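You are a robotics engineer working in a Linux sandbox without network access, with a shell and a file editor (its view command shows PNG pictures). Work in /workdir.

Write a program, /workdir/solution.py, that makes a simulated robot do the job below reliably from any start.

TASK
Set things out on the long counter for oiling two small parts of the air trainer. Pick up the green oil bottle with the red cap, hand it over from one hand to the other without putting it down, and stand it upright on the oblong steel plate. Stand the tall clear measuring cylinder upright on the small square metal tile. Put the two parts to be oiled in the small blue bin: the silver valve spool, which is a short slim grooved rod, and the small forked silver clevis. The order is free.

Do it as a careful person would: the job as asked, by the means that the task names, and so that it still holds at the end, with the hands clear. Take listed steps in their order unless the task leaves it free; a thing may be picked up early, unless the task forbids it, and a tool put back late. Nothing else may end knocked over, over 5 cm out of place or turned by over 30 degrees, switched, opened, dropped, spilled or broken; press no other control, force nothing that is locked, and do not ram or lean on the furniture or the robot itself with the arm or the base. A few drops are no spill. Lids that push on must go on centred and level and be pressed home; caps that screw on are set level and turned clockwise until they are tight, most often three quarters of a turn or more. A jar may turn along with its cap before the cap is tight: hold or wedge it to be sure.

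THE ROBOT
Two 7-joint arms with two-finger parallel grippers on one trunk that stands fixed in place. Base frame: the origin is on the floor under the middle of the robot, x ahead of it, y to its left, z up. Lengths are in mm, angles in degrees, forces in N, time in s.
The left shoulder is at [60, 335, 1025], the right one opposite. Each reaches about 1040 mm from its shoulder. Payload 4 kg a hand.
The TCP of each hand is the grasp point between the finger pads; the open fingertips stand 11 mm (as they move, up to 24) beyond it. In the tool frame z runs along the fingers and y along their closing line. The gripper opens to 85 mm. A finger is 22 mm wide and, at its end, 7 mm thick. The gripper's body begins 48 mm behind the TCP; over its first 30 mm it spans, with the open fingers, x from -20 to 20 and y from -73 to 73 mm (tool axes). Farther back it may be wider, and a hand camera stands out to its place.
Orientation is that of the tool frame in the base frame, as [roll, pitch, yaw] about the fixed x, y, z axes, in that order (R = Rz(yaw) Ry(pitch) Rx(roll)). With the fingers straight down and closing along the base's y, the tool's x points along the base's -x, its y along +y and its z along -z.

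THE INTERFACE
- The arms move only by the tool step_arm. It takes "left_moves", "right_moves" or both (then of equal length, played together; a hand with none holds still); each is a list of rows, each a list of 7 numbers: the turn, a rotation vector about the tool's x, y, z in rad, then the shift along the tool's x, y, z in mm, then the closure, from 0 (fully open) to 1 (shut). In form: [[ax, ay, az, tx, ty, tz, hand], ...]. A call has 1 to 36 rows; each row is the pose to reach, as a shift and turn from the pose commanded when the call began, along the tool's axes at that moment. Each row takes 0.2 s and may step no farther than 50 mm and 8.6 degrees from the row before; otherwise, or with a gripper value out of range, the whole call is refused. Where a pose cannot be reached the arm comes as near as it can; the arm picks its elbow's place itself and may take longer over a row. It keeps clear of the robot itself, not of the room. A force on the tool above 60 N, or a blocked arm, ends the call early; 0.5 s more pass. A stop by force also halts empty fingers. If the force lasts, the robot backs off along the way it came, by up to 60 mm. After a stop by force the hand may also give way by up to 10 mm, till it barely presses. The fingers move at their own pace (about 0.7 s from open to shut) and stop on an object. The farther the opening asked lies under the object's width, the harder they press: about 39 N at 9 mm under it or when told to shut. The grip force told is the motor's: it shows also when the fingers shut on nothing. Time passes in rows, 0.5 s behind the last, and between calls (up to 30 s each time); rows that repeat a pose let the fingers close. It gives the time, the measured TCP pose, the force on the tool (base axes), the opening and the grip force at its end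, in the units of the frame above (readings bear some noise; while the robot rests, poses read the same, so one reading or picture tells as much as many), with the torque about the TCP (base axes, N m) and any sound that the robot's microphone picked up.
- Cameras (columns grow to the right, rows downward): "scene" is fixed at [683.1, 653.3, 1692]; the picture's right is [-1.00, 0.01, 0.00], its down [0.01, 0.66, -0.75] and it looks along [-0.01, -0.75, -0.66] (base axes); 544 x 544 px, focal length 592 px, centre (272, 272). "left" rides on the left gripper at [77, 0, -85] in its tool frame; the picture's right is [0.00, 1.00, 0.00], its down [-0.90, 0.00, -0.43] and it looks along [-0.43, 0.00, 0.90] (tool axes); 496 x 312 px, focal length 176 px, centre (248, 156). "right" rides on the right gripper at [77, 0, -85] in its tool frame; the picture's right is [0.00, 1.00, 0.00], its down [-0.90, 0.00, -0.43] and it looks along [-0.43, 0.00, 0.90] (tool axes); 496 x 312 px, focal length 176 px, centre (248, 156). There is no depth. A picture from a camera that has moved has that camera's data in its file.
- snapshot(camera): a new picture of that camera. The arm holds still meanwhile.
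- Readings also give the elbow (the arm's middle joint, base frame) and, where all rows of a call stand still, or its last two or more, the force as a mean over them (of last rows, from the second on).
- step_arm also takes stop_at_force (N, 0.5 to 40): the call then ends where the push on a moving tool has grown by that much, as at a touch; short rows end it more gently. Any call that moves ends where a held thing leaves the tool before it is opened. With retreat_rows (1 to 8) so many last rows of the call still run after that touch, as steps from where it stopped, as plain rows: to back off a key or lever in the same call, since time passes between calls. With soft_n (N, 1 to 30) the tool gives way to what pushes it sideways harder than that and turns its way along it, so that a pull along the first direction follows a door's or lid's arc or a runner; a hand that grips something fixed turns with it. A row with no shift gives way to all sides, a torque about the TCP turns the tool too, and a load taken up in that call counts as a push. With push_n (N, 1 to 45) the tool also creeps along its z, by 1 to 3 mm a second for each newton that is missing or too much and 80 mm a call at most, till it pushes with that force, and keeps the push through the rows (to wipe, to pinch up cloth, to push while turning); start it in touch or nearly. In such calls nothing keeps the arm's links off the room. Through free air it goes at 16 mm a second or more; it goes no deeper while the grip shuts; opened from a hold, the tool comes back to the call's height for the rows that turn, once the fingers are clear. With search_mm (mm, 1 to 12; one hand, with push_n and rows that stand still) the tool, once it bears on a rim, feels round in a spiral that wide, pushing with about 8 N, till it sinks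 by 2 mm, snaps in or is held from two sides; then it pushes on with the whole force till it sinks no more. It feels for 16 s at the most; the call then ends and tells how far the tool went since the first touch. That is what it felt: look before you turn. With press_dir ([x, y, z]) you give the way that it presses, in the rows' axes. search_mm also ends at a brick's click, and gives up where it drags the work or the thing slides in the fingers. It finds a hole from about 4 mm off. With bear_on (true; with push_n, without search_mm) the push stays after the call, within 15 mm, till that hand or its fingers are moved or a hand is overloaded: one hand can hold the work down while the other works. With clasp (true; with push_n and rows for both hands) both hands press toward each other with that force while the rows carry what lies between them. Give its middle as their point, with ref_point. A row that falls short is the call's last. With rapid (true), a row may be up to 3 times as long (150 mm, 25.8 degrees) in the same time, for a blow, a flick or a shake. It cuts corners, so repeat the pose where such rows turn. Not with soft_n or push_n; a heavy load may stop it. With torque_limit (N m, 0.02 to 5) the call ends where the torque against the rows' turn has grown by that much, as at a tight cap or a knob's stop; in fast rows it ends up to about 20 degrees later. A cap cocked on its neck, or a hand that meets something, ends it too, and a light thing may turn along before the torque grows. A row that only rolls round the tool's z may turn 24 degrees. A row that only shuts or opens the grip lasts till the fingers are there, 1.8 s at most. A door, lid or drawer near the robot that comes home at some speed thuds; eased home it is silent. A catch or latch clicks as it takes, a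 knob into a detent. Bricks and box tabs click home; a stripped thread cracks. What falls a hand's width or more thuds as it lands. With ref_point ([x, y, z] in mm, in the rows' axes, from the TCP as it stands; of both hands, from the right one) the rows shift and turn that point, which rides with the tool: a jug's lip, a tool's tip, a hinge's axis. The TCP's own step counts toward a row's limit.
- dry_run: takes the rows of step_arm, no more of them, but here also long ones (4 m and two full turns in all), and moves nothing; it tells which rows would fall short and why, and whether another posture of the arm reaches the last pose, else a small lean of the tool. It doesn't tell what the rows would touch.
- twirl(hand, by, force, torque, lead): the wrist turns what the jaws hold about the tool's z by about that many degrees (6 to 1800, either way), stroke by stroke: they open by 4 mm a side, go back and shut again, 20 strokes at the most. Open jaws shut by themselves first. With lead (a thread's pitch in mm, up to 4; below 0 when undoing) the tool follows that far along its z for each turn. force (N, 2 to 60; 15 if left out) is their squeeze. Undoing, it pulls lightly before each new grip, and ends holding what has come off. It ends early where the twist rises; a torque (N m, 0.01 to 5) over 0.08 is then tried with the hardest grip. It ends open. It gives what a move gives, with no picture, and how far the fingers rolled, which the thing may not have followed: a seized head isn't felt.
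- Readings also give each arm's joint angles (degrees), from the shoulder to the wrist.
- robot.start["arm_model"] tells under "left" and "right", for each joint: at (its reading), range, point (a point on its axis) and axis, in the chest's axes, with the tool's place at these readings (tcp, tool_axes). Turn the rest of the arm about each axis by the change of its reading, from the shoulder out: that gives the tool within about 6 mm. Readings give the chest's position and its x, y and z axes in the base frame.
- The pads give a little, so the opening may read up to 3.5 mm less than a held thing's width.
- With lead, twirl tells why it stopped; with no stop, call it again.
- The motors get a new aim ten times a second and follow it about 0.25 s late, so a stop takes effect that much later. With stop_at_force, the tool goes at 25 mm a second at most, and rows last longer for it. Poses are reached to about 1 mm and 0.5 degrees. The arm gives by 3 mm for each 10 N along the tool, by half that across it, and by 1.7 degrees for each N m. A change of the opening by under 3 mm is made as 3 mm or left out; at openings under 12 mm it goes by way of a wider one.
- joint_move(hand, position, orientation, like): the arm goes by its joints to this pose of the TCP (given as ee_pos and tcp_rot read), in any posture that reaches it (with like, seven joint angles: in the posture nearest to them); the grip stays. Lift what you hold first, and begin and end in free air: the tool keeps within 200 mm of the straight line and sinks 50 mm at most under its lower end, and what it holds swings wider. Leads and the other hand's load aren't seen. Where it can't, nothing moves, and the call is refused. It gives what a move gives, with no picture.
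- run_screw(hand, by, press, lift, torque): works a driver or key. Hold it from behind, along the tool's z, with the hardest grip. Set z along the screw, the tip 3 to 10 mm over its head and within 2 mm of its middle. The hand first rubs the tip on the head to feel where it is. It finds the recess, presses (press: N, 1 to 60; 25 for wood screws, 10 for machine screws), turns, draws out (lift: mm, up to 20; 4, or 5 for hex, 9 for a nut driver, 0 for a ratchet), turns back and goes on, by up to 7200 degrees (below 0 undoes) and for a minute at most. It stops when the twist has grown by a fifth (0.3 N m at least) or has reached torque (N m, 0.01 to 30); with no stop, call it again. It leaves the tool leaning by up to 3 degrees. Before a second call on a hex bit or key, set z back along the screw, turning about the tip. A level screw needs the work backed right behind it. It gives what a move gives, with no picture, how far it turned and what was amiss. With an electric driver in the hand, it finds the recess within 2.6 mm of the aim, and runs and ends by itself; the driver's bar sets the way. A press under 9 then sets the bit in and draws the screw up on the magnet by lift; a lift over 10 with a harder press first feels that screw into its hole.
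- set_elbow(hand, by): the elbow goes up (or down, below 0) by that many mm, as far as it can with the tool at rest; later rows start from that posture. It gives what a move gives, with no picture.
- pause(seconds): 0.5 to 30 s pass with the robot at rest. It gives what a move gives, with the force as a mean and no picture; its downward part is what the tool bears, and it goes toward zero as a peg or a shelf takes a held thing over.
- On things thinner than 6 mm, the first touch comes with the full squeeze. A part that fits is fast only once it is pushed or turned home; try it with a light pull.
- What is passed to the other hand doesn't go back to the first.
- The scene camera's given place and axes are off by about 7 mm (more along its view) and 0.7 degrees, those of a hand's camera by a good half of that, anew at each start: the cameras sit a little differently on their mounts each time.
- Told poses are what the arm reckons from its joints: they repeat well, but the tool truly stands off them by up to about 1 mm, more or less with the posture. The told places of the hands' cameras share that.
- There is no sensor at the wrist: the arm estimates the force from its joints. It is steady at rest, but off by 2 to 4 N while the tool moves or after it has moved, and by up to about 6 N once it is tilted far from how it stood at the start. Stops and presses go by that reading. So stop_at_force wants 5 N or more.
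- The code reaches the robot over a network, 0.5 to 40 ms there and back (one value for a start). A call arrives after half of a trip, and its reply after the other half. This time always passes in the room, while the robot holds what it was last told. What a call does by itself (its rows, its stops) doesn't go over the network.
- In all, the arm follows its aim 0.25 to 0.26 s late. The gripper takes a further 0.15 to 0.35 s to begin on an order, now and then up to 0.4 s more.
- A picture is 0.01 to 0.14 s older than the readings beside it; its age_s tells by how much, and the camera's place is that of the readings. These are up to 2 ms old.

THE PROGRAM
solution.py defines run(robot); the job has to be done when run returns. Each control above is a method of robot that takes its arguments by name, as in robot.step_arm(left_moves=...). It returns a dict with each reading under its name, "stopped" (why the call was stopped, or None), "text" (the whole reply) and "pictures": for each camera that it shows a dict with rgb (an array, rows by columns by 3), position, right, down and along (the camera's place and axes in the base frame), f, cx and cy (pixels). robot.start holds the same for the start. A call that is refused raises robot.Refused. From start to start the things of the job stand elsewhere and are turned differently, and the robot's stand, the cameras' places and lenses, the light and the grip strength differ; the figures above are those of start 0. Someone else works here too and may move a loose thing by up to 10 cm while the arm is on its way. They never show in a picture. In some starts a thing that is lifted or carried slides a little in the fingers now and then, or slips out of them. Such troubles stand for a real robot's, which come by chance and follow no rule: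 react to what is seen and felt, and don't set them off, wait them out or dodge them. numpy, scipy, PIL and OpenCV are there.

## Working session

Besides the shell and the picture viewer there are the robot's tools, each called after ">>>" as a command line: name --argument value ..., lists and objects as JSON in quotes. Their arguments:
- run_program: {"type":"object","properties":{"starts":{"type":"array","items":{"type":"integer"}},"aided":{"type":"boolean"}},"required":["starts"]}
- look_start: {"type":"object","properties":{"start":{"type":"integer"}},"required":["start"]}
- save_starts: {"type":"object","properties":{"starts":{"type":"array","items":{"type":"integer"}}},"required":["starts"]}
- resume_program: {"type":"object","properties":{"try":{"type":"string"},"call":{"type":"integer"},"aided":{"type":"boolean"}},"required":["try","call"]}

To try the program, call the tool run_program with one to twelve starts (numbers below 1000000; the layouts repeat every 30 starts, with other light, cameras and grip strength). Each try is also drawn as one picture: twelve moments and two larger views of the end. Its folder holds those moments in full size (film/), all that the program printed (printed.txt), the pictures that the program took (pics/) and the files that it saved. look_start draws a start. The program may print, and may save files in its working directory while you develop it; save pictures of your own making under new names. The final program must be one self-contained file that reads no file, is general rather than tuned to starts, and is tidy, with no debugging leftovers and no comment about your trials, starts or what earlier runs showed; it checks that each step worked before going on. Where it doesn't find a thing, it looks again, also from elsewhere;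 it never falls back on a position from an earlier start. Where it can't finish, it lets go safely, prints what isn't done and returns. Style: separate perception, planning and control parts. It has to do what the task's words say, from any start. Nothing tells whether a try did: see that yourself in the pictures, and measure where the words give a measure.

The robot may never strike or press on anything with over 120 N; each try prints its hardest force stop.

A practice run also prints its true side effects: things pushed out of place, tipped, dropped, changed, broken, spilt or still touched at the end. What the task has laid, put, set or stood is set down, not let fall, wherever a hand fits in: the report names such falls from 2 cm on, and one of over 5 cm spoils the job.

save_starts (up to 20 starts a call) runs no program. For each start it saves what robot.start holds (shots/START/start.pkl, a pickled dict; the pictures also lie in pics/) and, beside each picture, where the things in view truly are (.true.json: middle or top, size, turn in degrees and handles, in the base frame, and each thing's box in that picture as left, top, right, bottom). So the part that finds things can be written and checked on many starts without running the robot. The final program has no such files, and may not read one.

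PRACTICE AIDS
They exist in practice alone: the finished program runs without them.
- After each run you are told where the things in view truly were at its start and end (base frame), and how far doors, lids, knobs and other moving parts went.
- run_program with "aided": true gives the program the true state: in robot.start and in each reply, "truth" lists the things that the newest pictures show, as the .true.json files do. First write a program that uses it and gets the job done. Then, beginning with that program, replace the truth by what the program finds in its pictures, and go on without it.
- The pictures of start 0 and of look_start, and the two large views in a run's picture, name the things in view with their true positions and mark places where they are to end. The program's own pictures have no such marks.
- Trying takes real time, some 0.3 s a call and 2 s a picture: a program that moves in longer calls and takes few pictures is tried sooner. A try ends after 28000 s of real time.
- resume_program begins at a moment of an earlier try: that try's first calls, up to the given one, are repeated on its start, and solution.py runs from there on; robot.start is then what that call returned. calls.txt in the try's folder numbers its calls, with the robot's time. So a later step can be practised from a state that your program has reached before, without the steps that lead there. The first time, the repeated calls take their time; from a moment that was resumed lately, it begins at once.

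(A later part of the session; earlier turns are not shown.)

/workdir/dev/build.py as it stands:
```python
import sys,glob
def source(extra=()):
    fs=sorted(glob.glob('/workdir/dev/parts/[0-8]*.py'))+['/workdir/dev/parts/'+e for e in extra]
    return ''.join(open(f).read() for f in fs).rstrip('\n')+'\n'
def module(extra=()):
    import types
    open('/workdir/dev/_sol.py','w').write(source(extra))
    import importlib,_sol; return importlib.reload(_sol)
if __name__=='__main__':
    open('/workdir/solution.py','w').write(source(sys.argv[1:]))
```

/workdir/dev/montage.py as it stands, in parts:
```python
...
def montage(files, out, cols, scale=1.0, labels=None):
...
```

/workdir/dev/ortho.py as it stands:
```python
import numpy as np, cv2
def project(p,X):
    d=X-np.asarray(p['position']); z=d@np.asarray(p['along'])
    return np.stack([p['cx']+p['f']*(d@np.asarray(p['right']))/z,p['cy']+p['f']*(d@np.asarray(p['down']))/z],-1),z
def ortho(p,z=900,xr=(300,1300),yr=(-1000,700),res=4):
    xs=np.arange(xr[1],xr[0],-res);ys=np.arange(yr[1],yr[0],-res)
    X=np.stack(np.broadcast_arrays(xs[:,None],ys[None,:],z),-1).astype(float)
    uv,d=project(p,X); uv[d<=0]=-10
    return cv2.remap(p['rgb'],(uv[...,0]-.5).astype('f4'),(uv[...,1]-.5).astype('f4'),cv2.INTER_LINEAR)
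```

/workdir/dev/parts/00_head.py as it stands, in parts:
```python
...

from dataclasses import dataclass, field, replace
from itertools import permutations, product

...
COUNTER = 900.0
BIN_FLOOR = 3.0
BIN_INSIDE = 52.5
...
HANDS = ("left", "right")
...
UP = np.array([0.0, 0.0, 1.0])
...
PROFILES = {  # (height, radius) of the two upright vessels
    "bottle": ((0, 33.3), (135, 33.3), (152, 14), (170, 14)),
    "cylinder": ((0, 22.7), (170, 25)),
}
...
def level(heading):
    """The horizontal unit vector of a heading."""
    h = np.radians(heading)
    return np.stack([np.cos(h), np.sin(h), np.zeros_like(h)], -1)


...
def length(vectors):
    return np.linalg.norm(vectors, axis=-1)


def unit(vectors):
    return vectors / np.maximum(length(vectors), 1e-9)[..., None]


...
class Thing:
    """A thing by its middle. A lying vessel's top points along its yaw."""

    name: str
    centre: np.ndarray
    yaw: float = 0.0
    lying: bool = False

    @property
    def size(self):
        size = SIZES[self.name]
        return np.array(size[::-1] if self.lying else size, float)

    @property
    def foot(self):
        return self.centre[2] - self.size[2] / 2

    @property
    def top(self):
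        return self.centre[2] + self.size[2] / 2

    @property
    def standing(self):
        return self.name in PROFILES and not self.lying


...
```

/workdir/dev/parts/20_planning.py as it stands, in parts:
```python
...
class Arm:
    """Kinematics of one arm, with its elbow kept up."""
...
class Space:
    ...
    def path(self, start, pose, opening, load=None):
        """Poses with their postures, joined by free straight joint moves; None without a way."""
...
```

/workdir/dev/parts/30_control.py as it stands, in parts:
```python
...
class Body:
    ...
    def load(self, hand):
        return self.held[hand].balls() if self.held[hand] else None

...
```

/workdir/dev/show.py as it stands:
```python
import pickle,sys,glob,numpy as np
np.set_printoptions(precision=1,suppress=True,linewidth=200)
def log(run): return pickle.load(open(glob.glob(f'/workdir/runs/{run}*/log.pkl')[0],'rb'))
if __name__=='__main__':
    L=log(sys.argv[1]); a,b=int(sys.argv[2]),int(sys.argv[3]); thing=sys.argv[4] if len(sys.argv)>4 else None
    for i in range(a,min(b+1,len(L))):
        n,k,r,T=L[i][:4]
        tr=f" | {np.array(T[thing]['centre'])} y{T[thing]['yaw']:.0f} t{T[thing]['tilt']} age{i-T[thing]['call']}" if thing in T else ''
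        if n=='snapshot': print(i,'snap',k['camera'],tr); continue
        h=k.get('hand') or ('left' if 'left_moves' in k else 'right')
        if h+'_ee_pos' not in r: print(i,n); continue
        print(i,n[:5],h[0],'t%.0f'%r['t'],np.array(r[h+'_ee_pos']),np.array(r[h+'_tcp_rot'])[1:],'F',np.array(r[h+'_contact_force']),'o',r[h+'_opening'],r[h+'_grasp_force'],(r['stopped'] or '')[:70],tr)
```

```bash
cd /workdir/dev; python3 - <<'E'
import show,montage,numpy as np
L=show.log('006_start6')
S=[(i,k['camera'],r['pictures'][k['camera']]) for i,(n,k,r,T) in enumerate(L) if n=='snapshot']
print([(i,c) for i,c,p in S])
H=[(i,c,p) for i,c,p in S if c!='scene'][:12]
montage.montage([p['rgb'] for i,c,p in H],'m0.png',3,1.0,[f'{i} {c}' for i,c,p in H])
sc=[(i,c,p) for i,c,p in S if c=='scene']
montage.montage([sc[0][2]['rgb'],sc[3][2]['rgb']],'m1.png',2,1.4)
E
```

```text
[(2, 'left'), (4, 'left'), (6, 'left'), (9, 'right'), (11, 'right'), (13, 'right'), (15, 'scene'), (16, 'left'), (17, 'right'), (21, 'scene'), (22, 'left'), (23, 'right'), (25, 'scene'), (26, 'left'), (27, 'right'), (32, 'scene'), (33, 'left'), (34, 'right'), (36, 'scene'), (37, 'left'), (38, 'right'), (40, 'scene'), (41, 'left'), (42, 'right'), (48, 'scene'), (49, 'left'), (50, 'right'), (53, 'scene'), (54, 'left'), (55, 'right'), (57, 'scene'), (58, 'left'), (59, 'right'), (64, 'scene'), (65, 'left'), (66, 'right'), (69, 'scene'), (70, 'left'), (71, 'right'), (73, 'scene'), (74, 'left'), (75, 'right'), (81, 'scene'), (82, 'left'), (83, 'right'), (87, 'scene'), (88, 'left'), (89, 'right'), (91, 'scene'), (92, 'left'), (93, 'right'), (102, 'scene'), (103, 'left'), (104, 'right'), (112, 'scene'), (113, 'left'), (114, 'right'), (116, 'scene'), (117, 'left'), (118, 'right'), (124, 'scene'), (125, 'left'), (126, 'right'),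 (128, 'scene'), (129, 'left'), (130, 'right'), (132, 'scene'), (133, 'left'), (134, 'right'), (139, 'scene'), (140, 'left'), (141, 'right'), (144, 'scene'), (145, 'left'), (146, 'right'), (148, 'scene'), (149, 'left'), (150, 'right'), (156, 'scene'), (157, 'left'), (158, 'right')]
```

View /workdir/dev/m0.png

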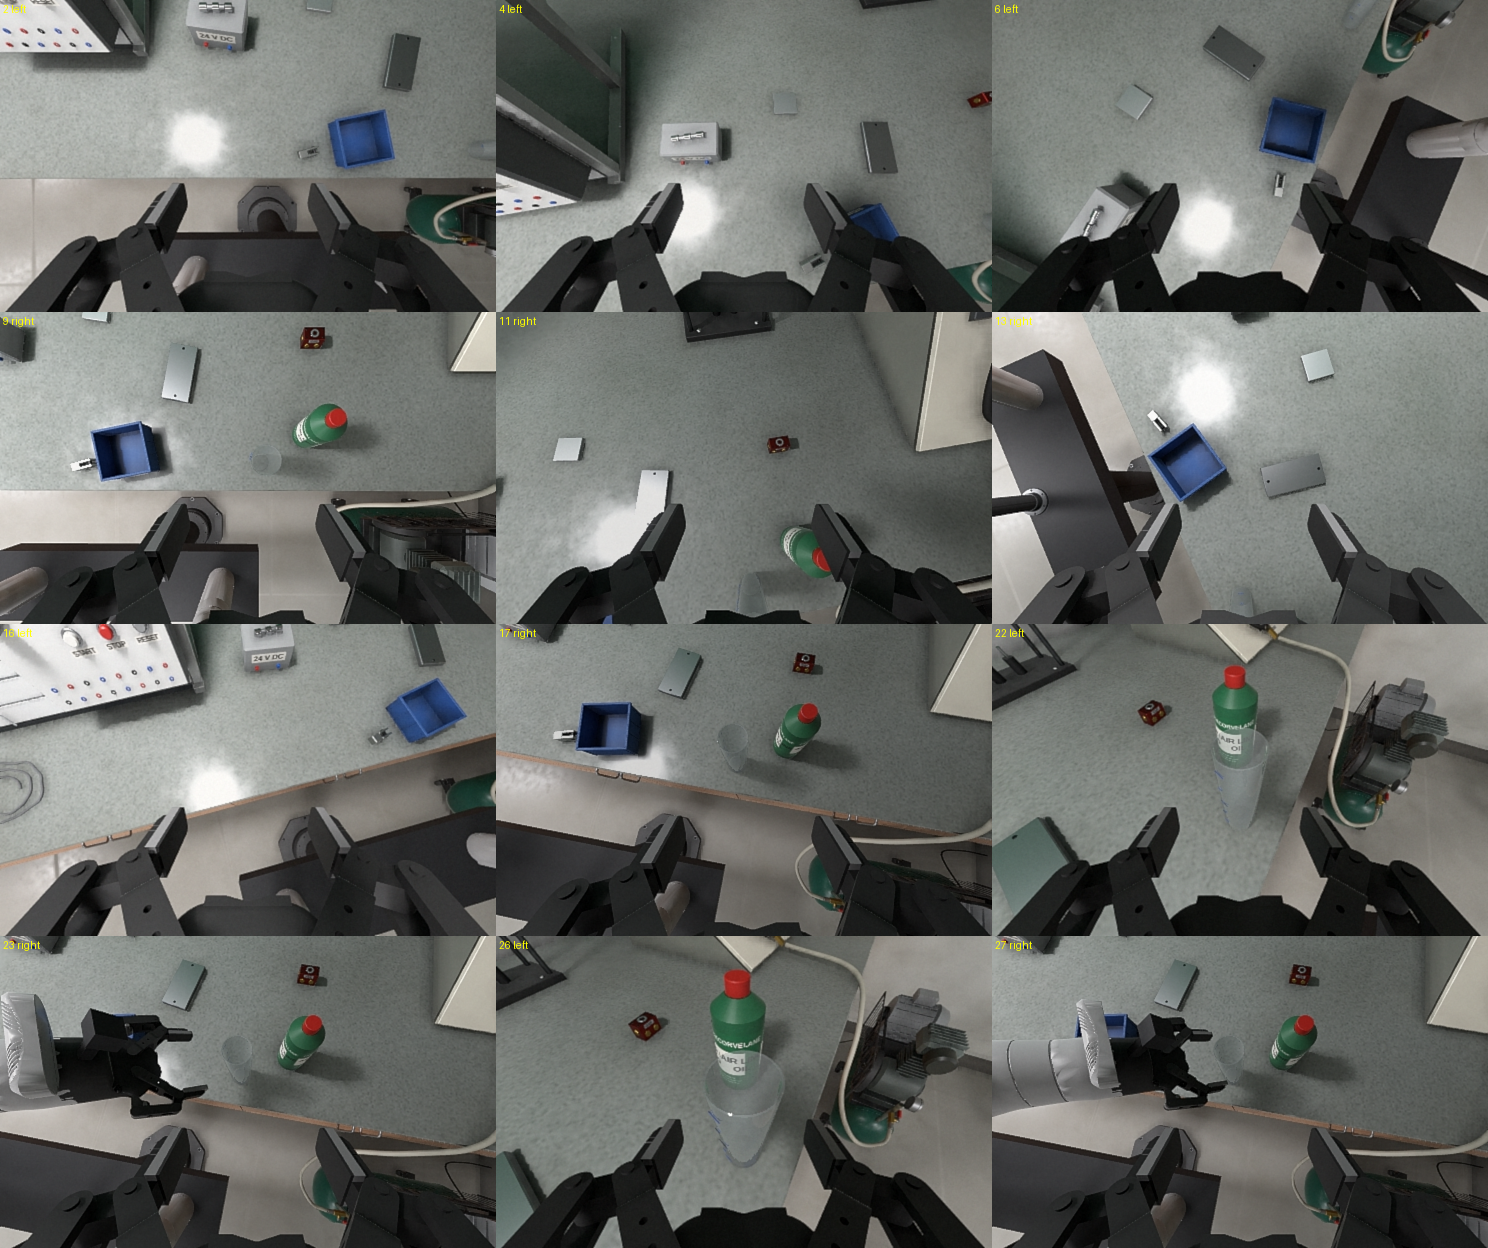

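View /workdir/dev/m1.png

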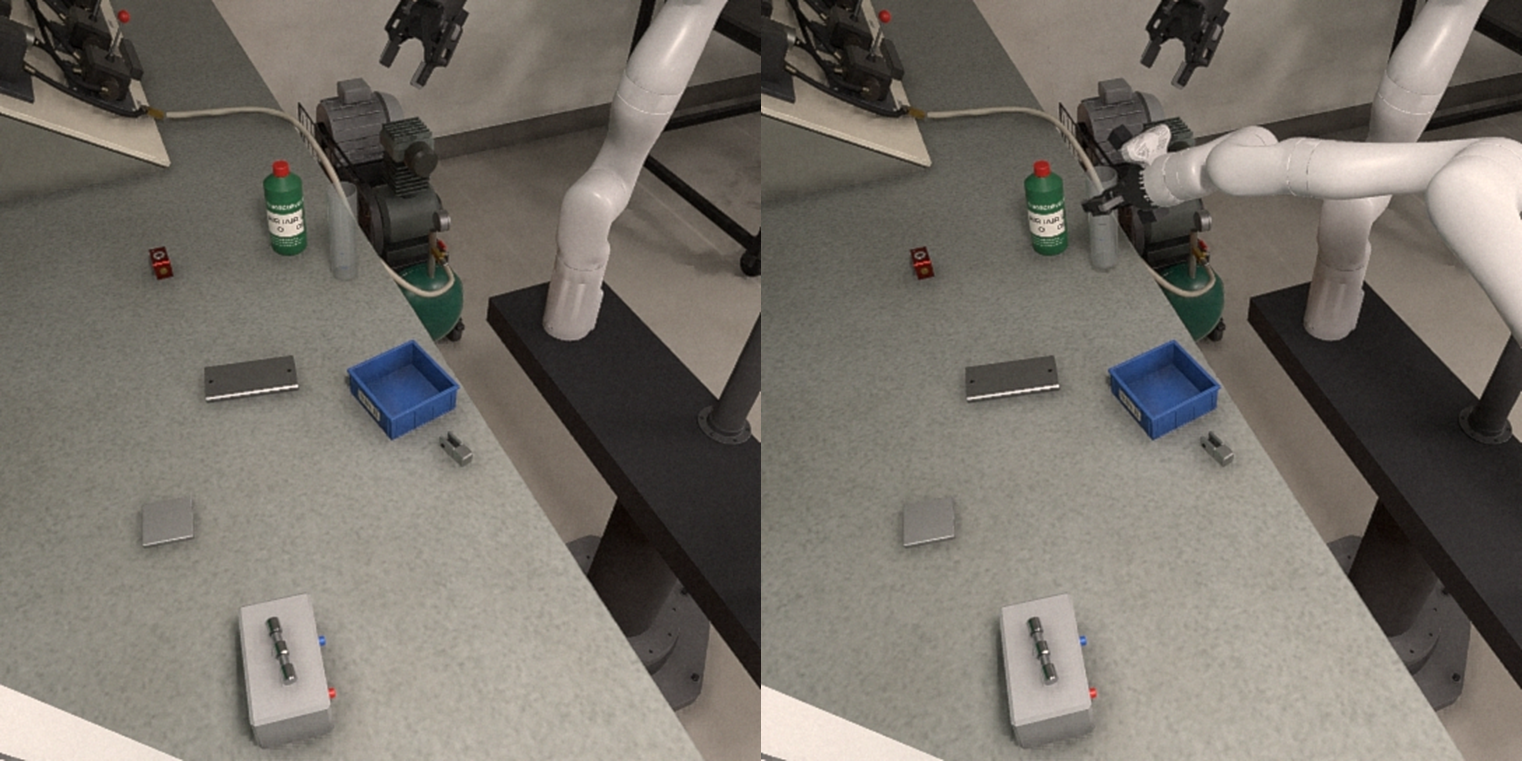

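```bash
cd /workdir/dev; cat > t_cal.py <<'E'
import show,sys,time,cv2,numpy as np,montage
from scipy.spatial.transform import Rotation as R
from scipy.optimize import least_squares
from itertools import combinations
RES=2.0
xs=np.arange(380,1150,RES);ys=np.arange(-850,500,RES)
G=np.stack(np.broadcast_arrays(xs[:,None],ys[None,:],900.),-1)
def cam(p,e):
    A=np.array([p['right'],p['down'],p['along']]).T
    return np.array(p['position'])+A@e[:3],A@R.from_rotvec(np.radians(e[3:])).as_matrix()
def proj(p,e,X):
    c,A=cam(p,e); d=(X-c)@A
    return d[...,:2]/np.maximum(d[...,2:],1)*p['f']+[p['cx'],p['cy']],d[...,2]
def back(p,e,uv,z=900):
    c,A=cam(p,e); r=np.concatenate([(uv-[p['cx'],p['cy']])/p['f'],np.ones(uv.shape[:-1]+(1,))],-1)@A.T
    return c+r*((z-c[2])/r[...,2:])
def grain(p,name,e):
    g=np.log(p['rgb'].astype('f4').mean(-1)+8)
    uv,d=proj(p,e,G); uv=(uv-.5).astype('f4')
    o=cv2.remap(g,uv[...,0],uv[...,1],cv2.INTER_CUBIC,borderMode=cv2.BORDER_REPLICATE)
    h,w=g.shape
    ok=(uv[...,0]>2)&(uv[...,0]<w-3)&(uv[...,1]>2)&(uv[...,1]<(h-3 if name=='scene' else 180))&(d/p['f']<3.2)
    b=cv2.GaussianBlur(o,(0,0),0.9)-cv2.GaussianBlur(o,(0,0),3.0)
    s=np.median(abs(b[ok]))
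    e2=cv2.GaussianBlur(b*b,(0,0),2)
    return (b/s*(e2<(4*s)**2)*ok).astype('f4'),ok,s
def matches(V,E,W=22,S=12):
    Gs=[grain(p,c,E[c]) for c,p in V]; out=[]
    for a,b in combinations(range(len(V)),2):
        both=cv2.boxFilter((Gs[a][1]&Gs[b][1]).astype('f4'),-1,(2*W,2*W))
        P=[];Q=[];N=[];tried=0
        for i in range(W+S,len(xs)-W-S,W+8):
            for j in range(W+S,len(ys)-W-S,W+8):
                if both[i,j]<.85: continue
                tried+=1
                m=cv2.matchTemplate(Gs[b][0][i-W-S:i+W+S,j-W-S:j+W+S],Gs[a][0][i-W:i+W,j-W:j+W],cv2.TM_CCORR_NORMED)
                u,v=np.unravel_index(m.argmax(),m.shape)
                if m[u,v]<.3 or min(u,v)==0 or max(u,v)==2*S: continue
                du=.5*(m[u+1,v]-m[u-1,v])/(2*m[u,v]-m[u+1,v]-m[u-1,v]);dv=.5*(m[u,v+1]-m[u,v-1])/(2*m[u,v]-m[u,v+1]-m[u,v-1])
                P.append(G[i,j]);Q.append(G[i,j]+RES*np.array([u+du-S,v+dv-S,0]));N.append(m[u,v])
        if P: out.append((a,b,proj(V[a][1],E[V[a][0]],np.array(P))[0],proj(V[b][1],E[V[b][0]],np.array(Q))[0],np.array(N),tried))
    return out,Gs
def calib(V,verbose=False):
    names=['left','right','scene']; x=np.zeros(18); prior=np.array([4,4,4,.4,.4,.4]*2+[7,7,12,.7,.7,.7])
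    for it in range(2):
        E=dict(zip(names,x.reshape(3,6))); M,Gs=matches(V,E,S=14 if it==0 else 4)
        def res(x):
            E=dict(zip(names,x.reshape(3,6)))
            return np.concatenate([(back(V[a][1],E[V[a][0]],p)-back(V[b][1],E[V[b][0]],q))[:,:2].ravel() for a,b,p,q,n,t in M]+[x/prior])
        r0=res(x)
        for fs in (4,1): x=least_squares(res,x,loss='cauchy',f_scale=fs,x_scale=prior).x
        r=res(x)[:-18]
        if verbose: print(' it',it,'n',len(r)//2,'of',sum(m[5] for m in M),'ncc',np.median(np.concatenate([m[4] for m in M])).round(2),'med before %.2f after %.2f'%(np.median(abs(r0)),np.median(abs(r))),'inl %.2f'%np.mean(abs(r)<2),'scene n',sum(len(m[4]) for m in M if 'scene' in (V[m[0]][0],V[m[1]][0])))
    return dict(zip(names,x.reshape(3,6))),Gs
if __name__=='__main__':
  np.set_printoptions(precision=2,suppress=True,linewidth=200)
  for run in sys.argv[1:]:
    L=show.log(run); V=[(k['camera'],r['pictures'][k['camera']]) for n,k,r,T in L[:19] if n=='snapshot']
    t=time.time(); print(run); E,Gs=calib(V,True); print(' ',E['left'],E['right'],E['scene'],'%.1fs'%(time.time()-t))
E
python3 t_cal.py 005_start0 005_start1 006_start3 006_start4 006_start5 006_start6 006_start7 006_start8 006_start9 006_start10
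```

```text
005_start0
 it 0 n 1797 of 1987 ncc 0.78 med before 2.55 after 0.23 inl 0.99 scene n 629
 it 1 n 1840 of 2043 ncc 0.81 med before 0.21 after 0.21 inl 0.99 scene n 658
  [ 2.12 -0.43 -3.65 -0.12 -0.06  0.04] [-1.47  2.92  1.31  0.08  0.4   0.15] [-6.09  0.58 -7.17  0.36 -0.06 -0.29] 2.9s
005_start1
 it 0 n 1496 of 1905 ncc 0.67 med before 7.21 after 0.29 inl 0.99 scene n 440
 it 1 n 1514 of 1912 ncc 0.69 med before 0.27 after 0.27 inl 1.00 scene n 455
  [-2.83 -0.47  3.38 -0.32 -0.07  0.31] [ 4.33 -1.04 -2.73  0.19  0.19 -0.09] [-5.43  6.41 -9.19 -0.37  0.01 -0.28] 2.8s
006_start3
 it 0 n 1544 of 2011 ncc 0.73 med before 3.73 after 0.27 inl 0.97 scene n 367
 it 1 n 1800 of 2068 ncc 0.77 med before 0.25 after 0.24 inl 0.99 scene n 634
  [-1.04  3.3  -1.31  0.09 -0.58  0.08] [ 3.27  0.96 -4.92  0.06 -0.31 -0.16] [ 0.6   0.59 -4.13  0.54 -0.14  0.54] 2.9s
006_start4
 it 0 n 1691 of 1908 ncc 0.81 med before 5.63 after 0.22 inl 0.99 scene n 510
 it 1 n 1712 of 1994 ncc 0.85 med before 0.18 after 0.18 inl 0.99 scene n 516
  [ 0.45  2.38 -5.01  0.24  0.22  0.36] [ 1.08  0.57 -8.06  0.29 -0.04 -0.14] [-8.75 -2.61 -1.85  0.08  0.75 -0.16] 2.8s
006_start5
 it 0 n 1672 of 1926 ncc 0.72 med before 4.91 after 0.38 inl 0.98 scene n 552
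 it 1 n 1667 of 1962 ncc 0.74 med before 0.34 after 0.35 inl 0.99 scene n 557
  [-0.06  0.99  2.03  0.58 -0.13 -0.11] [-0.66  4.34 -3.41 -0.54 -0.42 -0.12] [ 1.61  4.07  3.12  0.06 -0.47 -0.58] 2.9s
006_start6
 it 0 n 1737 of 1986 ncc 0.79 med before 6.68 after 0.32 inl 0.98 scene n 563
 it 1 n 1798 of 2053 ncc 0.82 med before 0.28 after 0.28 inl 0.99 scene n 639
  [ 0.74  1.73 -4.79  0.23  0.07 -0.04] [-3.52 -3.26  2.56 -0.37 -0.23 -0.05] [ 0.23 -6.58 -5.79 -1.06 -0.51 -0.13] 2.7s
006_start7
 it 0 n 1671 of 1956 ncc 0.8 med before 5.48 after 0.29 inl 0.98 scene n 546
 it 1 n 1722 of 2023 ncc 0.84 med before 0.25 after 0.25 inl 0.99 scene n 567
  [-1.2   1.91  2.24  0.44 -0.13 -0.26] [  5.19  -1.04 -10.25   0.15  -0.2    0.04] [ 2.85  2.82 17.97  0.85 -0.14 -0.36] 2.6s
006_start8
 it 0 n 1715 of 2023 ncc 0.78 med before 3.52 after 0.31 inl 0.97 scene n 562
 it 1 n 1675 of 2011 ncc 0.82 med before 0.26 after 0.25 inl 0.99 scene n 553
  [-2.69 -0.36 -7.16  0.02 -0.2   0.37] [-4.11 -1.83  5.96  0.02 -0.15  0.55] [-3.48 -0.3   1.1  -0.48  0.31 -0.33] 2.9s
006_start9
 it 0 n 1652 of 2035 ncc 0.74 med before 7.86 after 0.31 inl 0.98 scene n 525
 it 1 n 1622 of 2011 ncc 0.77 med before 0.27 after 0.27 inl 0.99 scene n 530
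  [ 1.13  5.31 -1.78 -0.09  0.56 -0.29] [ 1.66 -3.9   1.88 -0.18 -0.33  0.4 ] [ 0.78 -9.86  8.59  0.31 -0.2   0.19] 2.8s
006_start10
 it 0 n 1762 of 2022 ncc 0.77 med before 4.71 after 0.35 inl 0.98 scene n 647
 it 1 n 1813 of 2047 ncc 0.8 med before 0.30 after 0.29 inl 0.99 scene n 701
  [-3.09 -3.46 -5.63  0.32  0.02  0.25] [ 0.68 -5.77 -0.38 -0.29 -0.33  0.14] [-10.63  -3.26   6.31   0.1   -0.22  -1.04] 2.6s
```

```bash
cd /workdir/dev; cat > t_v.py <<'E'
from t_cal import *
run=sys.argv[1]
L=show.log(run); V=[(k['camera'],r['pictures'][k['camera']]) for n,k,r,T in L[:19] if n=='snapshot']
E,Gs=calib(V)
def o(p,name,z):
    X=G.copy();X[...,2]=z
    uv,d=proj(p,E[name],X); uv=(uv-.5).astype('f4'); h,w=p['rgb'].shape[:2]
    ok=(uv[...,0]>0)&(uv[...,0]<w-1)&(uv[...,1]>0)&(uv[...,1]<(h-1 if name=='scene' else 182))&(d>0)
    return cv2.remap(p['rgb'],uv[...,0],uv[...,1],cv2.INTER_CUBIC),ok
O=[o(p,c,905) for c,p in V]
st=np.stack([np.where(ok[...,None],im,np.nan) for im,ok in O])
med=np.nan_to_num(np.nanmedian(st,0)).astype('u1')
g=np.stack([x[0] for x in Gs]);w=np.stack([x[1] for x in Gs])
f=g.sum(0)/np.maximum(w.sum(0),1)
en=cv2.GaussianBlur((f*f).astype('f4'),(0,0),2.5)
ims=[med,np.clip(128+40*f,0,255).astype('u1'),np.clip(120*np.sqrt(en),0,255).astype('u1'),(w.sum(0)*28).astype('u1')]
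montage.montage([np.ascontiguousarray(i[::-1,::-1]) for i in ims],'m0.png',2,1.15)
E
python3 t_v.py 006_start5 2>/dev/null
```

```text
(no output)
```

View /workdir/dev/m0.png

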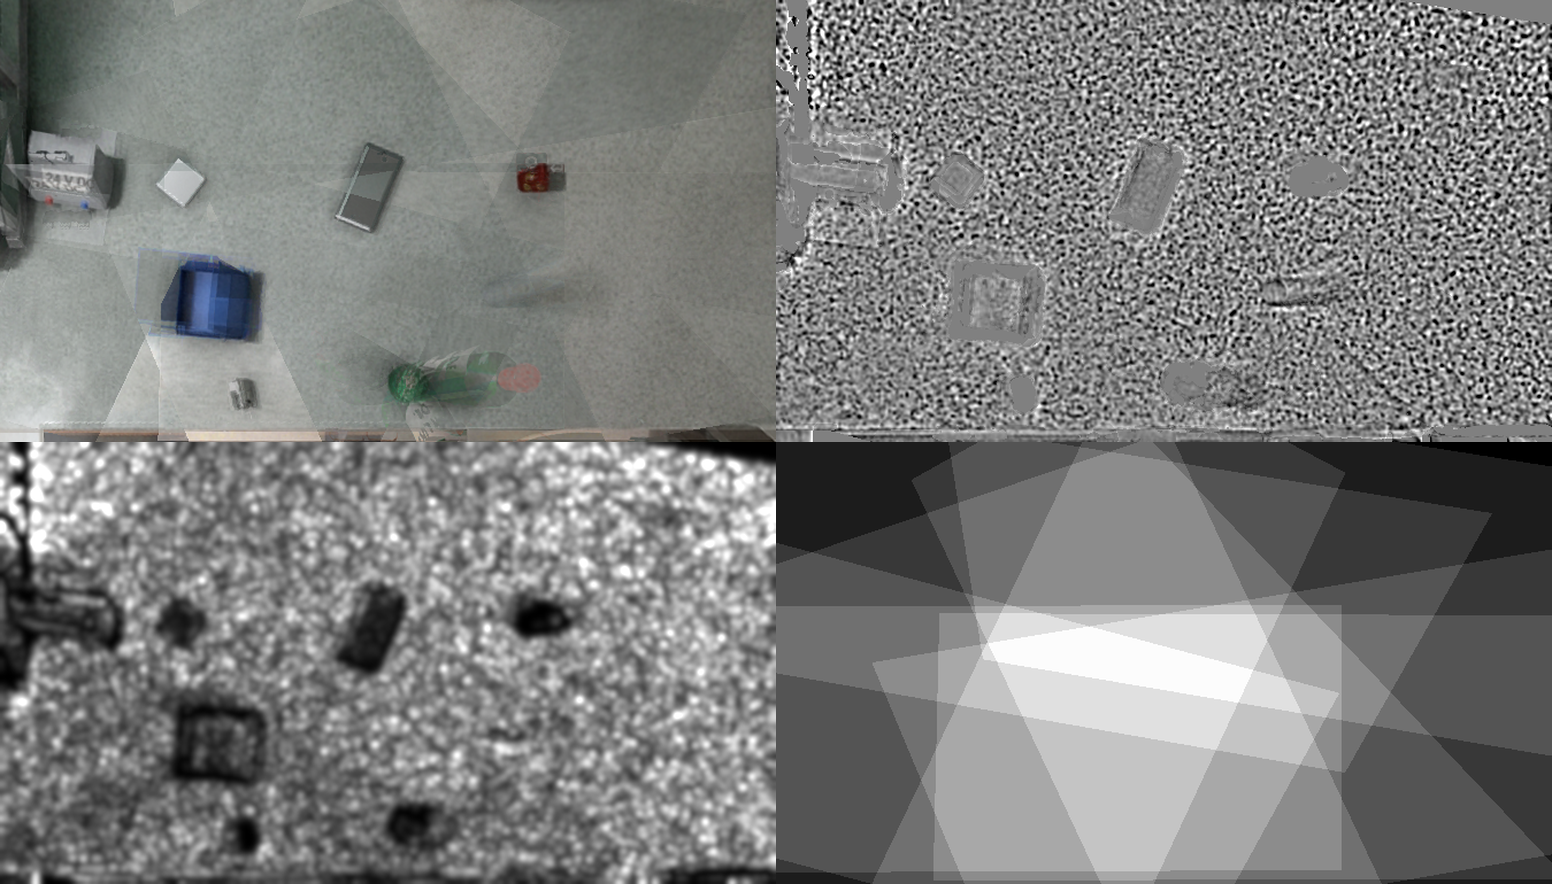

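```bash
cd /workdir/dev; python3 - <<'E'
import show,montage,numpy as np,cv2
from ortho import project
out=[];lab=[]
for run in ['006_start5','006_start6','006_start8','006_start9','005_start1']:
  L=show.log(run)
  for nm,half in (('clevis',48),('spool',55),('tile',70),('bin',95)):
    best=[]
    for i,(n,k,r,T) in enumerate(L):
        if n!='snapshot' or k['camera']=='scene' or nm not in T: continue
        p=r['pictures'][k['camera']]; c=np.array(T[nm]['centre']); uv,d=project(p,c)
        if d>0 and 30<uv[0]<466 and 20<uv[1]<230 and T[nm]['call']==i: best.append((d,i,p,uv))
    best.sort(key=lambda b:b[0])
    if nm=='bin': pick=[b for b in sorted(best,key=lambda b:-b[1]) if b[0]<260][:1]
    elif nm=='tile': pick=[b for b in best if b[0]>150][:1]
    else: pick=[b for b in best if b[0]>160][:1]
    for d,i,p,uv in pick+([b for b in best if b[0]>330][:1] if nm in('clevis','spool') else []):
        s=half*p['f']/d
        M=np.array([[125/s,0,125-uv[0]*125/s],[0,125/s,125-uv[1]*125/s]])
        out.append(cv2.warpAffine(p['rgb'],M,(250,250),flags=cv2.INTER_CUBIC));lab.append(f'{run[-2:]} {nm} {i} d{d:.0f}')
montage.montage(out,'m0.png',6,1,lab)
E
```

```text
(no output)
```

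View /workdir/dev/m0.png

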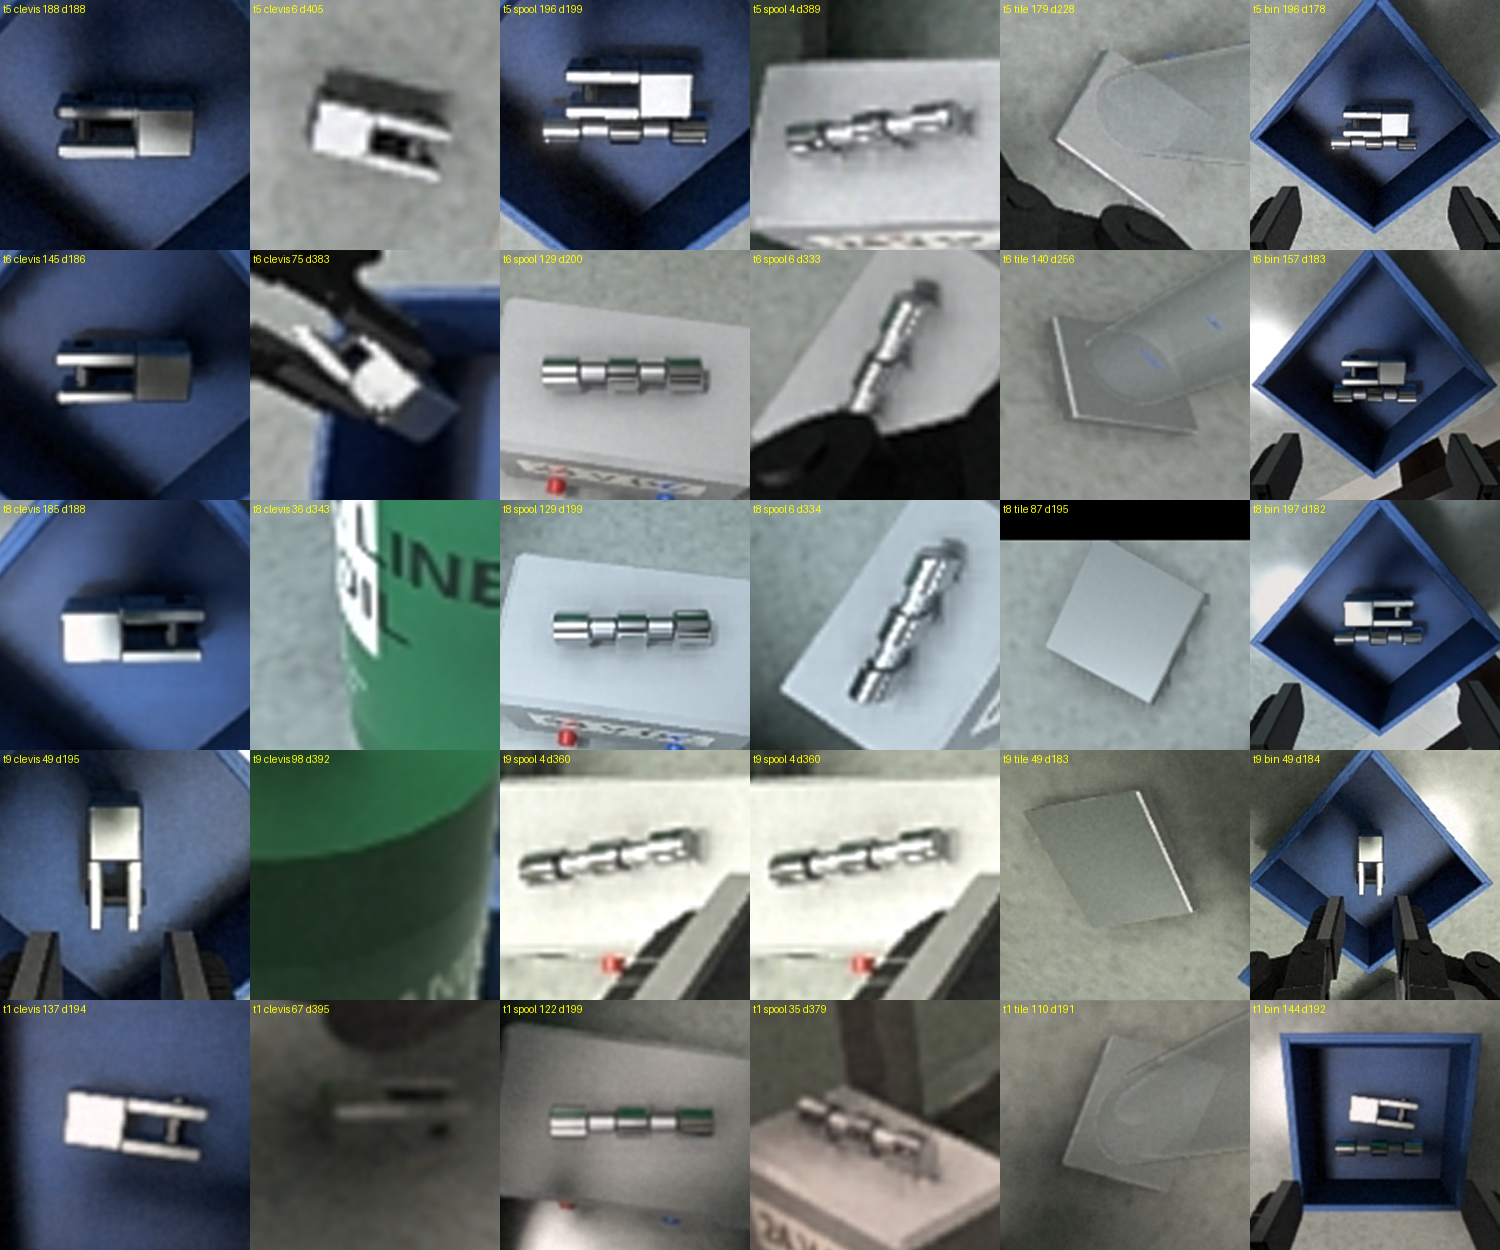

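```bash
cd /workdir/dev; cat > parts/10_perception.py <<'E'
# --------------------------------------------------------------------------
# Perception: pictures and the cameras' true places
# --------------------------------------------------------------------------

CAMERAS = ("scene", *HANDS)
MOUNT_SPREAD = np.array([(7, 7, 12, 0.7, 0.7, 0.7)] + [(4, 4, 4, 0.4, 0.4, 0.4)] * 2)
MAP_STEP = 2.0
PATCH = 22
OPPONENT = np.array([(1, 1, 1), (1.5, 0, -1.5), (-0.75, 1.5, -0.75)], np.float32) / 3
NOISE_FLOOR = 3.0


def blur(image, sigma):
    return cv2.GaussianBlur(image, (0, 0), sigma)


def sample(image, pixels):
    """The image's values at pixels of any shape; zero outside it."""
    flat = pixels.reshape(-1, 2).astype(np.float32)
    rows = np.resize(flat, (len(flat) // 4096 + 1, min(len(flat), 4096), 2))
    values = cv2.remap(image, rows, None, cv2.INTER_LINEAR).reshape(-1, *image.shape[2:])
    return values[:len(flat)].reshape(pixels.shape[:-1] + image.shape[2:])


def grid(*ranges):
    return np.stack(np.meshgrid(*ranges, indexing="ij"), -1)


class View:
    """A picture with its camera and the robot's balls at that time."""

    def __init__(self, camera, picture, balls):
        self.camera = camera
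        self.rgb = np.asarray(picture["rgb"], np.float32)
        self.f = picture["f"]
        self.middle = np.array([picture["cx"], picture["cy"]]) - 0.5
        self.told = np.array(picture["position"]), np.array([picture[k] for k in ("right", "down", "along")]).T
        self.balls = balls
        self.position, self.axes = self.told

    def remount(self, error):
        """Corrects the told place by a shift and a turn in the camera's own axes."""
        position, axes = self.told
        self.position = position + axes @ error[:3]
        self.axes = axes @ Rotation.from_rotvec(np.radians(error[3:])).as_matrix()

    def project(self, points):
        """Pixels and depths of points; those behind the camera fall outside the picture."""
        local = (points - self.position) @ self.axes
        depth = np.maximum(local[..., 2], 1e-3)
        return np.clip(local[..., :2] * (self.f / depth)[..., None] + self.middle, -5000, 5000), depth

    def on_counter(self, pixels):
        rays = np.insert((pixels - self.middle) / self.f, 2, 1.0, -1) @ self.axes.T
        return self.position + rays * (COUNTER - self.position[2]) / rays[..., 2:]

    def cover(self, balls):
        """The pixels that balls hide."""
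        mask = np.zeros(self.rgb.shape[:2], np.uint8)
        rays = balls[:, :3] - self.position
        side = unit(np.cross(rays, self.axes[:, 0] + 1e-3))
        ring = level(np.arange(0, 360, 30))[:, :2] @ np.stack([side, np.cross(unit(rays), side)], 1)
        pixels, depth = self.project(balls[:, None, :3] + 1.1 * balls[:, None, 3:] * ring)
        for outline in pixels[(depth.min(1) > 2) & (length(rays) > 1.5 * balls[:, 3])]:
            cv2.fillConvexPoly(mask, np.int32(outline.round()), 1)
        return mask

    @cached_property
    def free(self):
        """The pixels that the robot leaves free."""
        hidden = np.pad(self.cover(self.balls)[1:-1, 1:-1], 1, constant_values=1)
        return cv2.dilate(hidden, np.ones((5, 5), np.uint8)) == 0

    @cached_property
    def edges(self):
        """Each pixel's edge as a vector of twice its angle, about 1 long where it is plain."""
        image = blur(np.log(self.rgb + 20), 0.6) @ OPPONENT.T
        dy, dx = np.gradient(image, axis=(0, 1))
        noise = np.median((dx * dx + dy * dy)[self.free], 0)
        gain = 1 / (noise + 0.15 * noise[0] + 1e-7)
        energy = (dx * dx + dy * dy) @ gain
        scale = 0.4 * energy + 0.8 * blur(energy, 1.5) + NOISE_FLOOR * np.median(energy[self.free])
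        return np.float32(np.stack([(dx * dx - dy * dy) @ gain, 2 * dx * dy @ gain], -1) / scale[..., None])

    @cached_property
    def tints(self):
        """For red, green and blue, how plainly each pixel has that colour."""
        image = np.log(blur(self.rgb, 0.7) + 12)
        image -= np.median(image[self.free], 0)
        lead = image - np.maximum(np.roll(image, 1, -1), np.roll(image, 2, -1))
        return np.float32(np.clip((lead - 0.1) / 0.15, 0, 1))


def grain_map(view, places):
    """The counter's fine grain at a grid of places, and where the view shows it."""
    pixels, depth = view.project(places)
    grey = sample(np.log(view.rgb.mean(-1) + 8), pixels)
    shown = (sample(np.float32(view.free), pixels) > 0.99) & (depth < 3.2 * view.f)
    grain = blur(grey, 0.9) - blur(grey, 3.0)
    usual = np.median(abs(grain[shown])) if shown.any() else 1.0
    return grain * shown * (blur(grain * grain, 2.0) < (4 * usual) ** 2), shown


def grain_matches(first, second, places, reach):
    """Pairs of places at which two maps show the same patch of grain."""
    both = cv2.blur(np.float32(first[1] & second[1]), (2 * PATCH, 2 * PATCH))
    edge = PATCH + reach
    for i, j in product(*(range(edge, count - edge, PATCH + 12) for count in both.shape)):
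        if both[i, j] < 0.85:
            continue
        fits = cv2.matchTemplate(second[0][i - edge:i + edge, j - edge:j + edge],
                                 first[0][i - PATCH:i + PATCH, j - PATCH:j + PATCH], cv2.TM_CCORR_NORMED)
        u, v = np.unravel_index(fits.argmax(), fits.shape)
        if fits[u, v] > 0.35 and 0 < min(u, v) and max(u, v) < 2 * reach:
            lines = fits[u - 1:u + 2, v], fits[u, v - 1:v + 2]
            du, dv = ((c - a) / (4 * b - 2 * a - 2 * c + 1e-9) for a, b, c in lines)
            yield places[i, j], places[i, j] + MAP_STEP * np.array([u + du - reach, v + dv - reach, 0])


def calibrate(views):
    """The errors of the cameras' mounts that make all views agree about the counter's grain."""
    places = grid(*(np.arange(*span, MAP_STEP) for span in WORK_AREA), [COUNTER])[:, :, 0]

    def remount(scaled):
        errors = dict(zip(CAMERAS, scaled.reshape(-1, 6) * MOUNT_SPREAD))
        for view in views:
            view.remount(errors[view.camera])
        return errors

    def misfit(scaled):
        remount(scaled)
        return np.concatenate([scaled] + [(a.on_counter(p) - b.on_counter(q)).ravel() for a, p, b, q in pairs])

    scaled = np.zeros(MOUNT_SPREAD.size)
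    for reach, tolerance in ((16, 4.0), (4, 1.0)):
        remount(scaled)
        pairs = []
        for (a, first), (b, second) in combinations([(view, grain_map(view, places)) for view in views], 2):
            found = np.array(list(grain_matches(first, second, places, reach)))
            if len(found):
                pairs.append((a, a.project(found[:, 0])[0], b, b.project(found[:, 1])[0]))
        scaled = least_squares(misfit, scaled, loss="cauchy", f_scale=tolerance).x
    return remount(scaled)


# --------------------------------------------------------------------------
# Perception: the things' outlines
# --------------------------------------------------------------------------

class Block:
    """The edges of a box that lies level, with more lines (from, to) on its top."""

    def __init__(self, size, spacing, lines=()):
        half = np.array(size) / 2
        edges = [(np.array([*a, half[2]]), np.array([*b, half[2]]), UP, UP) for a, b in lines]
        for (i, j, k), s, t in product(((0, 1, 2), (1, 2, 0), (2, 0, 1)), (-1, 1), (-1, 1)):
            along, first, second = np.eye(3)[[i, j, k]] * np.array([[1], [s], [t]])
            if size[i] > 15:
                edges.append((half * (first + second - along), half * (first + second + along), first, second))
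        marks = []
        for a, b, first, second in edges:
            count = max(2, round(length(b - a) / spacing))
            marks += [(a + (b - a) * (n + 0.5) / count, (b - a) / count, first, second) for n in range(count)]
        self.points, self.steps, *self.faces = np.moveaxis(marks, 1, 0)
        self.core = grid(*[(-0.6, 0.6)] * 2, [0.6]).reshape(-1, 3) * half

    def frames(self, axes):
        return np.stack([axes, np.cross(UP, axes), np.broadcast_to(UP, axes.shape)], -2)

    def inside(self, centres, axes):
        return centres[:, None] + self.core @ self.frames(axes)

    def outline(self, centres, axes, eye):
        """For each pose: points on the edges, their steps along them, and which face the eye."""
        frames = self.frames(axes)
        local = (frames @ (eye - centres)[..., None])[..., 0]
        seen = np.any([local @ face.T > (self.points * face).sum(-1) for face in self.faces], 0)
        return centres[:, None] + self.points @ frames, self.steps @ frames, seen


class Round:
    """The edges of a turned shape: sides (height, radius, height, radius), rings (height, radius, facing)."""

    def __init__(self, height, spacing, sides, rings, core):
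        marks = []
        for (h0, r0, h1, r1), side in product(sides, (-1, 1)):
            count = max(2, round(np.hypot(h1 - h0, r1 - r0) / spacing))
            marks += [(h0 + (h1 - h0) * share - height / 2, r0 + (r1 - r0) * share,
                       (h1 - h0) / count, (r1 - r0) / count, side) for share in (np.arange(count) + 0.5) / count]
        self.sides = np.transpose(marks)
        marks = []
        for h, r, facing in rings:
            count = max(8, round(2 * np.pi * r / spacing))
            marks += [(h - height / 2, r, 2 * np.pi * (n + 0.5) / count, 2 * np.pi * r / count, facing)
                      for n in range(count)]
        self.rings = np.transpose(marks)
        self.core = np.array(core)[:, None] - height / 2

    def inside(self, centres, axes):
        return centres[:, None] + self.core * axes[:, None]

    def outline(self, centres, axes, eye):
        """For each pose: points on the edges, their steps along them, and which face the eye."""
        rise = ((eye - centres) * axes).sum(-1, keepdims=True)
        toward = eye - centres - rise * axes
        distance = length(toward)[:, None] + 1e-6
        frames = np.stack([toward / distance, np.cross(axes, toward) / distance, axes], -2)
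        h, r, dh, dr, side = self.sides
        c = np.clip((r + dr / dh * (rise - h)) / distance, -1, 1)
        s = side * np.sqrt(1 - c * c)
        sides = r * c, r * s, h, dr * c, dr * s, dh, abs(c) < 1
        h, r, angle, step, facing = self.rings
        c, s = np.cos(angle), np.sin(angle)
        rings = r * c, r * s, h, -step * s, step * c, 0, (distance * c > r) | (facing * (rise - h) > 0)
        marks = np.concatenate([np.stack(np.broadcast_arrays(*part), -1) for part in (sides, rings)], 1)
        return centres[:, None] + marks[..., :3] @ frames, marks[..., 3:6] @ frames, marks[..., 6] > 0


def square(half):
    corners = half * np.array([(1, 1), (-1, 1), (-1, -1), (1, -1)])
    return list(zip(corners, np.roll(corners, 1, 0)))


SHAPES = {
    "bottle": Round(170, 10, [(3, 33.3, 135, 33.3), (135, 33.3, 152, 15), (153, 14.5, 170, 14.5)],
                    [(1, 33.3, -1), (135, 33.3, 1), (153, 14.5, 0), (170, 14.5, 1)], (15, 30, 110, 125)),
    "cylinder": Round(170, 7, [(3, 22.7, 170, 25)], [(1, 22.7, 1), (170, 25, 1)], (20, 60, 100, 140)),
    "spool": Round(70, 4, [(0, 8, 17, 8), (17, 4.5, 28, 4.5), (28, 8, 42, 8), (42, 4.5, 53, 4.5), (53, 8, 70, 8)],
                   [(0, 8, -1), (17, 8, 1), (28, 8, -1), (42, 8, 1), (53, 8, -1), (70, 8, 1)], (8, 35, 62)),
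    "clevis": Block((50, 20, 20), 5, [((-4, -5.5), (25, -5.5)), ((-4, 5.5), (25, 5.5)), ((-4, -5.5), (-4, 5.5))]),
    "plate": Block((140, 70, 12), 10),
    "tile": Block((62, 62, 9), 5),
    "bin": Block((117, 117, 50), 14, square(BIN_INSIDE)),
    "supply": Block((122, 76, 75), 12),
    "valve": Block((52, 36, 36), 8),
}
TINTS = {"valve": 0, "bottle": 1, "bin": 2}
TURNS = {"clevis": 360, "tile": 90, "bin": 90}


E
python3 - <<'E'
import re
s=open('/workdir/dev/parts/00_head.py').read()
s=s.replace("from itertools import permutations, product","from functools import cached_property\nfrom itertools import combinations, permutations, product")
s=s.replace("from dataclasses import dataclass, field, replace","from dataclasses import dataclass, replace")
s=s.replace("BIN_FLOOR = 3.0","WORK_AREA = ((380, 1120), (-800, 480))\nBIN_FLOOR = 3.0")
s=s.replace('''    @property
    def standing(self):
        return self.name in PROFILES and not self.lying
''','''    @property
    def standing(self):
        return self.name in PROFILES and not self.lying

    @property
    def axis(self):
        return UP if self.standing else level(self.yaw)
''')
open('/workdir/dev/parts/00_head.py','w').write(s)
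E
cat > data.py <<'E'
import show,numpy as np,pickle,os
from scipy.spatial.transform import Rotation as R
def truth(S,T):
    return {n:S.Thing(n,np.array(t['centre'],float),t['yaw'],n in S.PROFILES and t['tilt']>60) for n,t in T.items()}
def views(S,run,upto=None):
    """list of (call, View, truth, reading)"""
    L=show.log(run); st=L[0][2]; chest=np.array(st['chest position'])
    arms={h:S.Arm(st['arm_model'][h],chest) for h in S.HANDS}; rd=st; out=[]
    for i,(n,k,r,T) in enumerate(L[:upto]):
        if 'left_ee_pos' in r: rd=r
        if n=='snapshot':
            balls=np.vstack([np.vstack(arms[h].balls(np.array(rd[h+'_joint angles']),rd[h+'_opening'])) for h in S.HANDS])
            out.append((i,S.View(k['camera'],r['pictures'][k['camera']],balls),T,rd))
    return out
def calibrated(S,run,n=9,upto=None):
    V=views(S,run,upto); f=f'/tmp/cal_{run}.pkl'
    if os.path.exists(f): E=pickle.load(open(f,'rb'))
    else: E=S.calibrate([v[1] for v in V[:n]]); pickle.dump(E,open(f,'wb'))
    for v in V: v[1].remount(E[v[1].camera]); v[1].__dict__.pop('free',None)
    return V,E
def draw(S,view,things,scale=2,base=None):
    import cv2
    im=(view.rgb if base is None else base).astype('u1').copy(); im[~view.free]=im[~view.free]//2+np.array([60,0,60],'u1')
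    im=cv2.resize(im,None,fx=scale,fy=scale,interpolation=cv2.INTER_CUBIC)
    for t in things:
        name,c,a=(t.name,t.centre,t.axis) if hasattr(t,'name') else t
        p,s,seen=S.SHAPES[name].outline(c[None],a[None],view.position)
        for u in view.project(p[seen])[0]:
            x,y=((u+.5)*scale-.5).round().astype(int)
            if 0<=x<im.shape[1] and 0<=y<im.shape[0]: cv2.circle(im,(int(x),int(y)),0 if scale<3 else 1,(255,255,0),-1)
    return im
E
python3 - <<'E'
import sys; sys.path.insert(0,'/workdir/dev')
import build,data,montage,numpy as np,time,cv2
S=build.module()
t=time.time(); V,E=data.calibrated(S,'006_start6'); print(time.time()-t,E)
ims=[]
for i,v,T,rd in V:
    if i in (9,26,37):
        ims.append(data.draw(S,v,data.truth(S,T).values(),1.5))
        e=v.edges; hsv=np.stack([(np.degrees(np.arctan2(e[...,1],e[...,0]))%360)/2,255+0*e[...,0],np.clip(200*np.linalg.norm(e,axis=-1),0,255)],-1).astype('u1')
        ims.append(cv2.resize(cv2.cvtColor(hsv,cv2.COLOR_HSV2RGB),None,fx=1.5,fy=1.5))
montage.montage(ims,'m0.png',2)
E
```

```text
2.513014078140259 {'scene': array([ 0.2, -6.4, -6. , -1. , -0.5, -0.1]), 'left': array([ 0.5,  1.7, -4.6,  0.2,  0.1, -0. ]), 'right': array([-3.2, -3.4,  2.6, -0.4, -0.3, -0.1])}
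```

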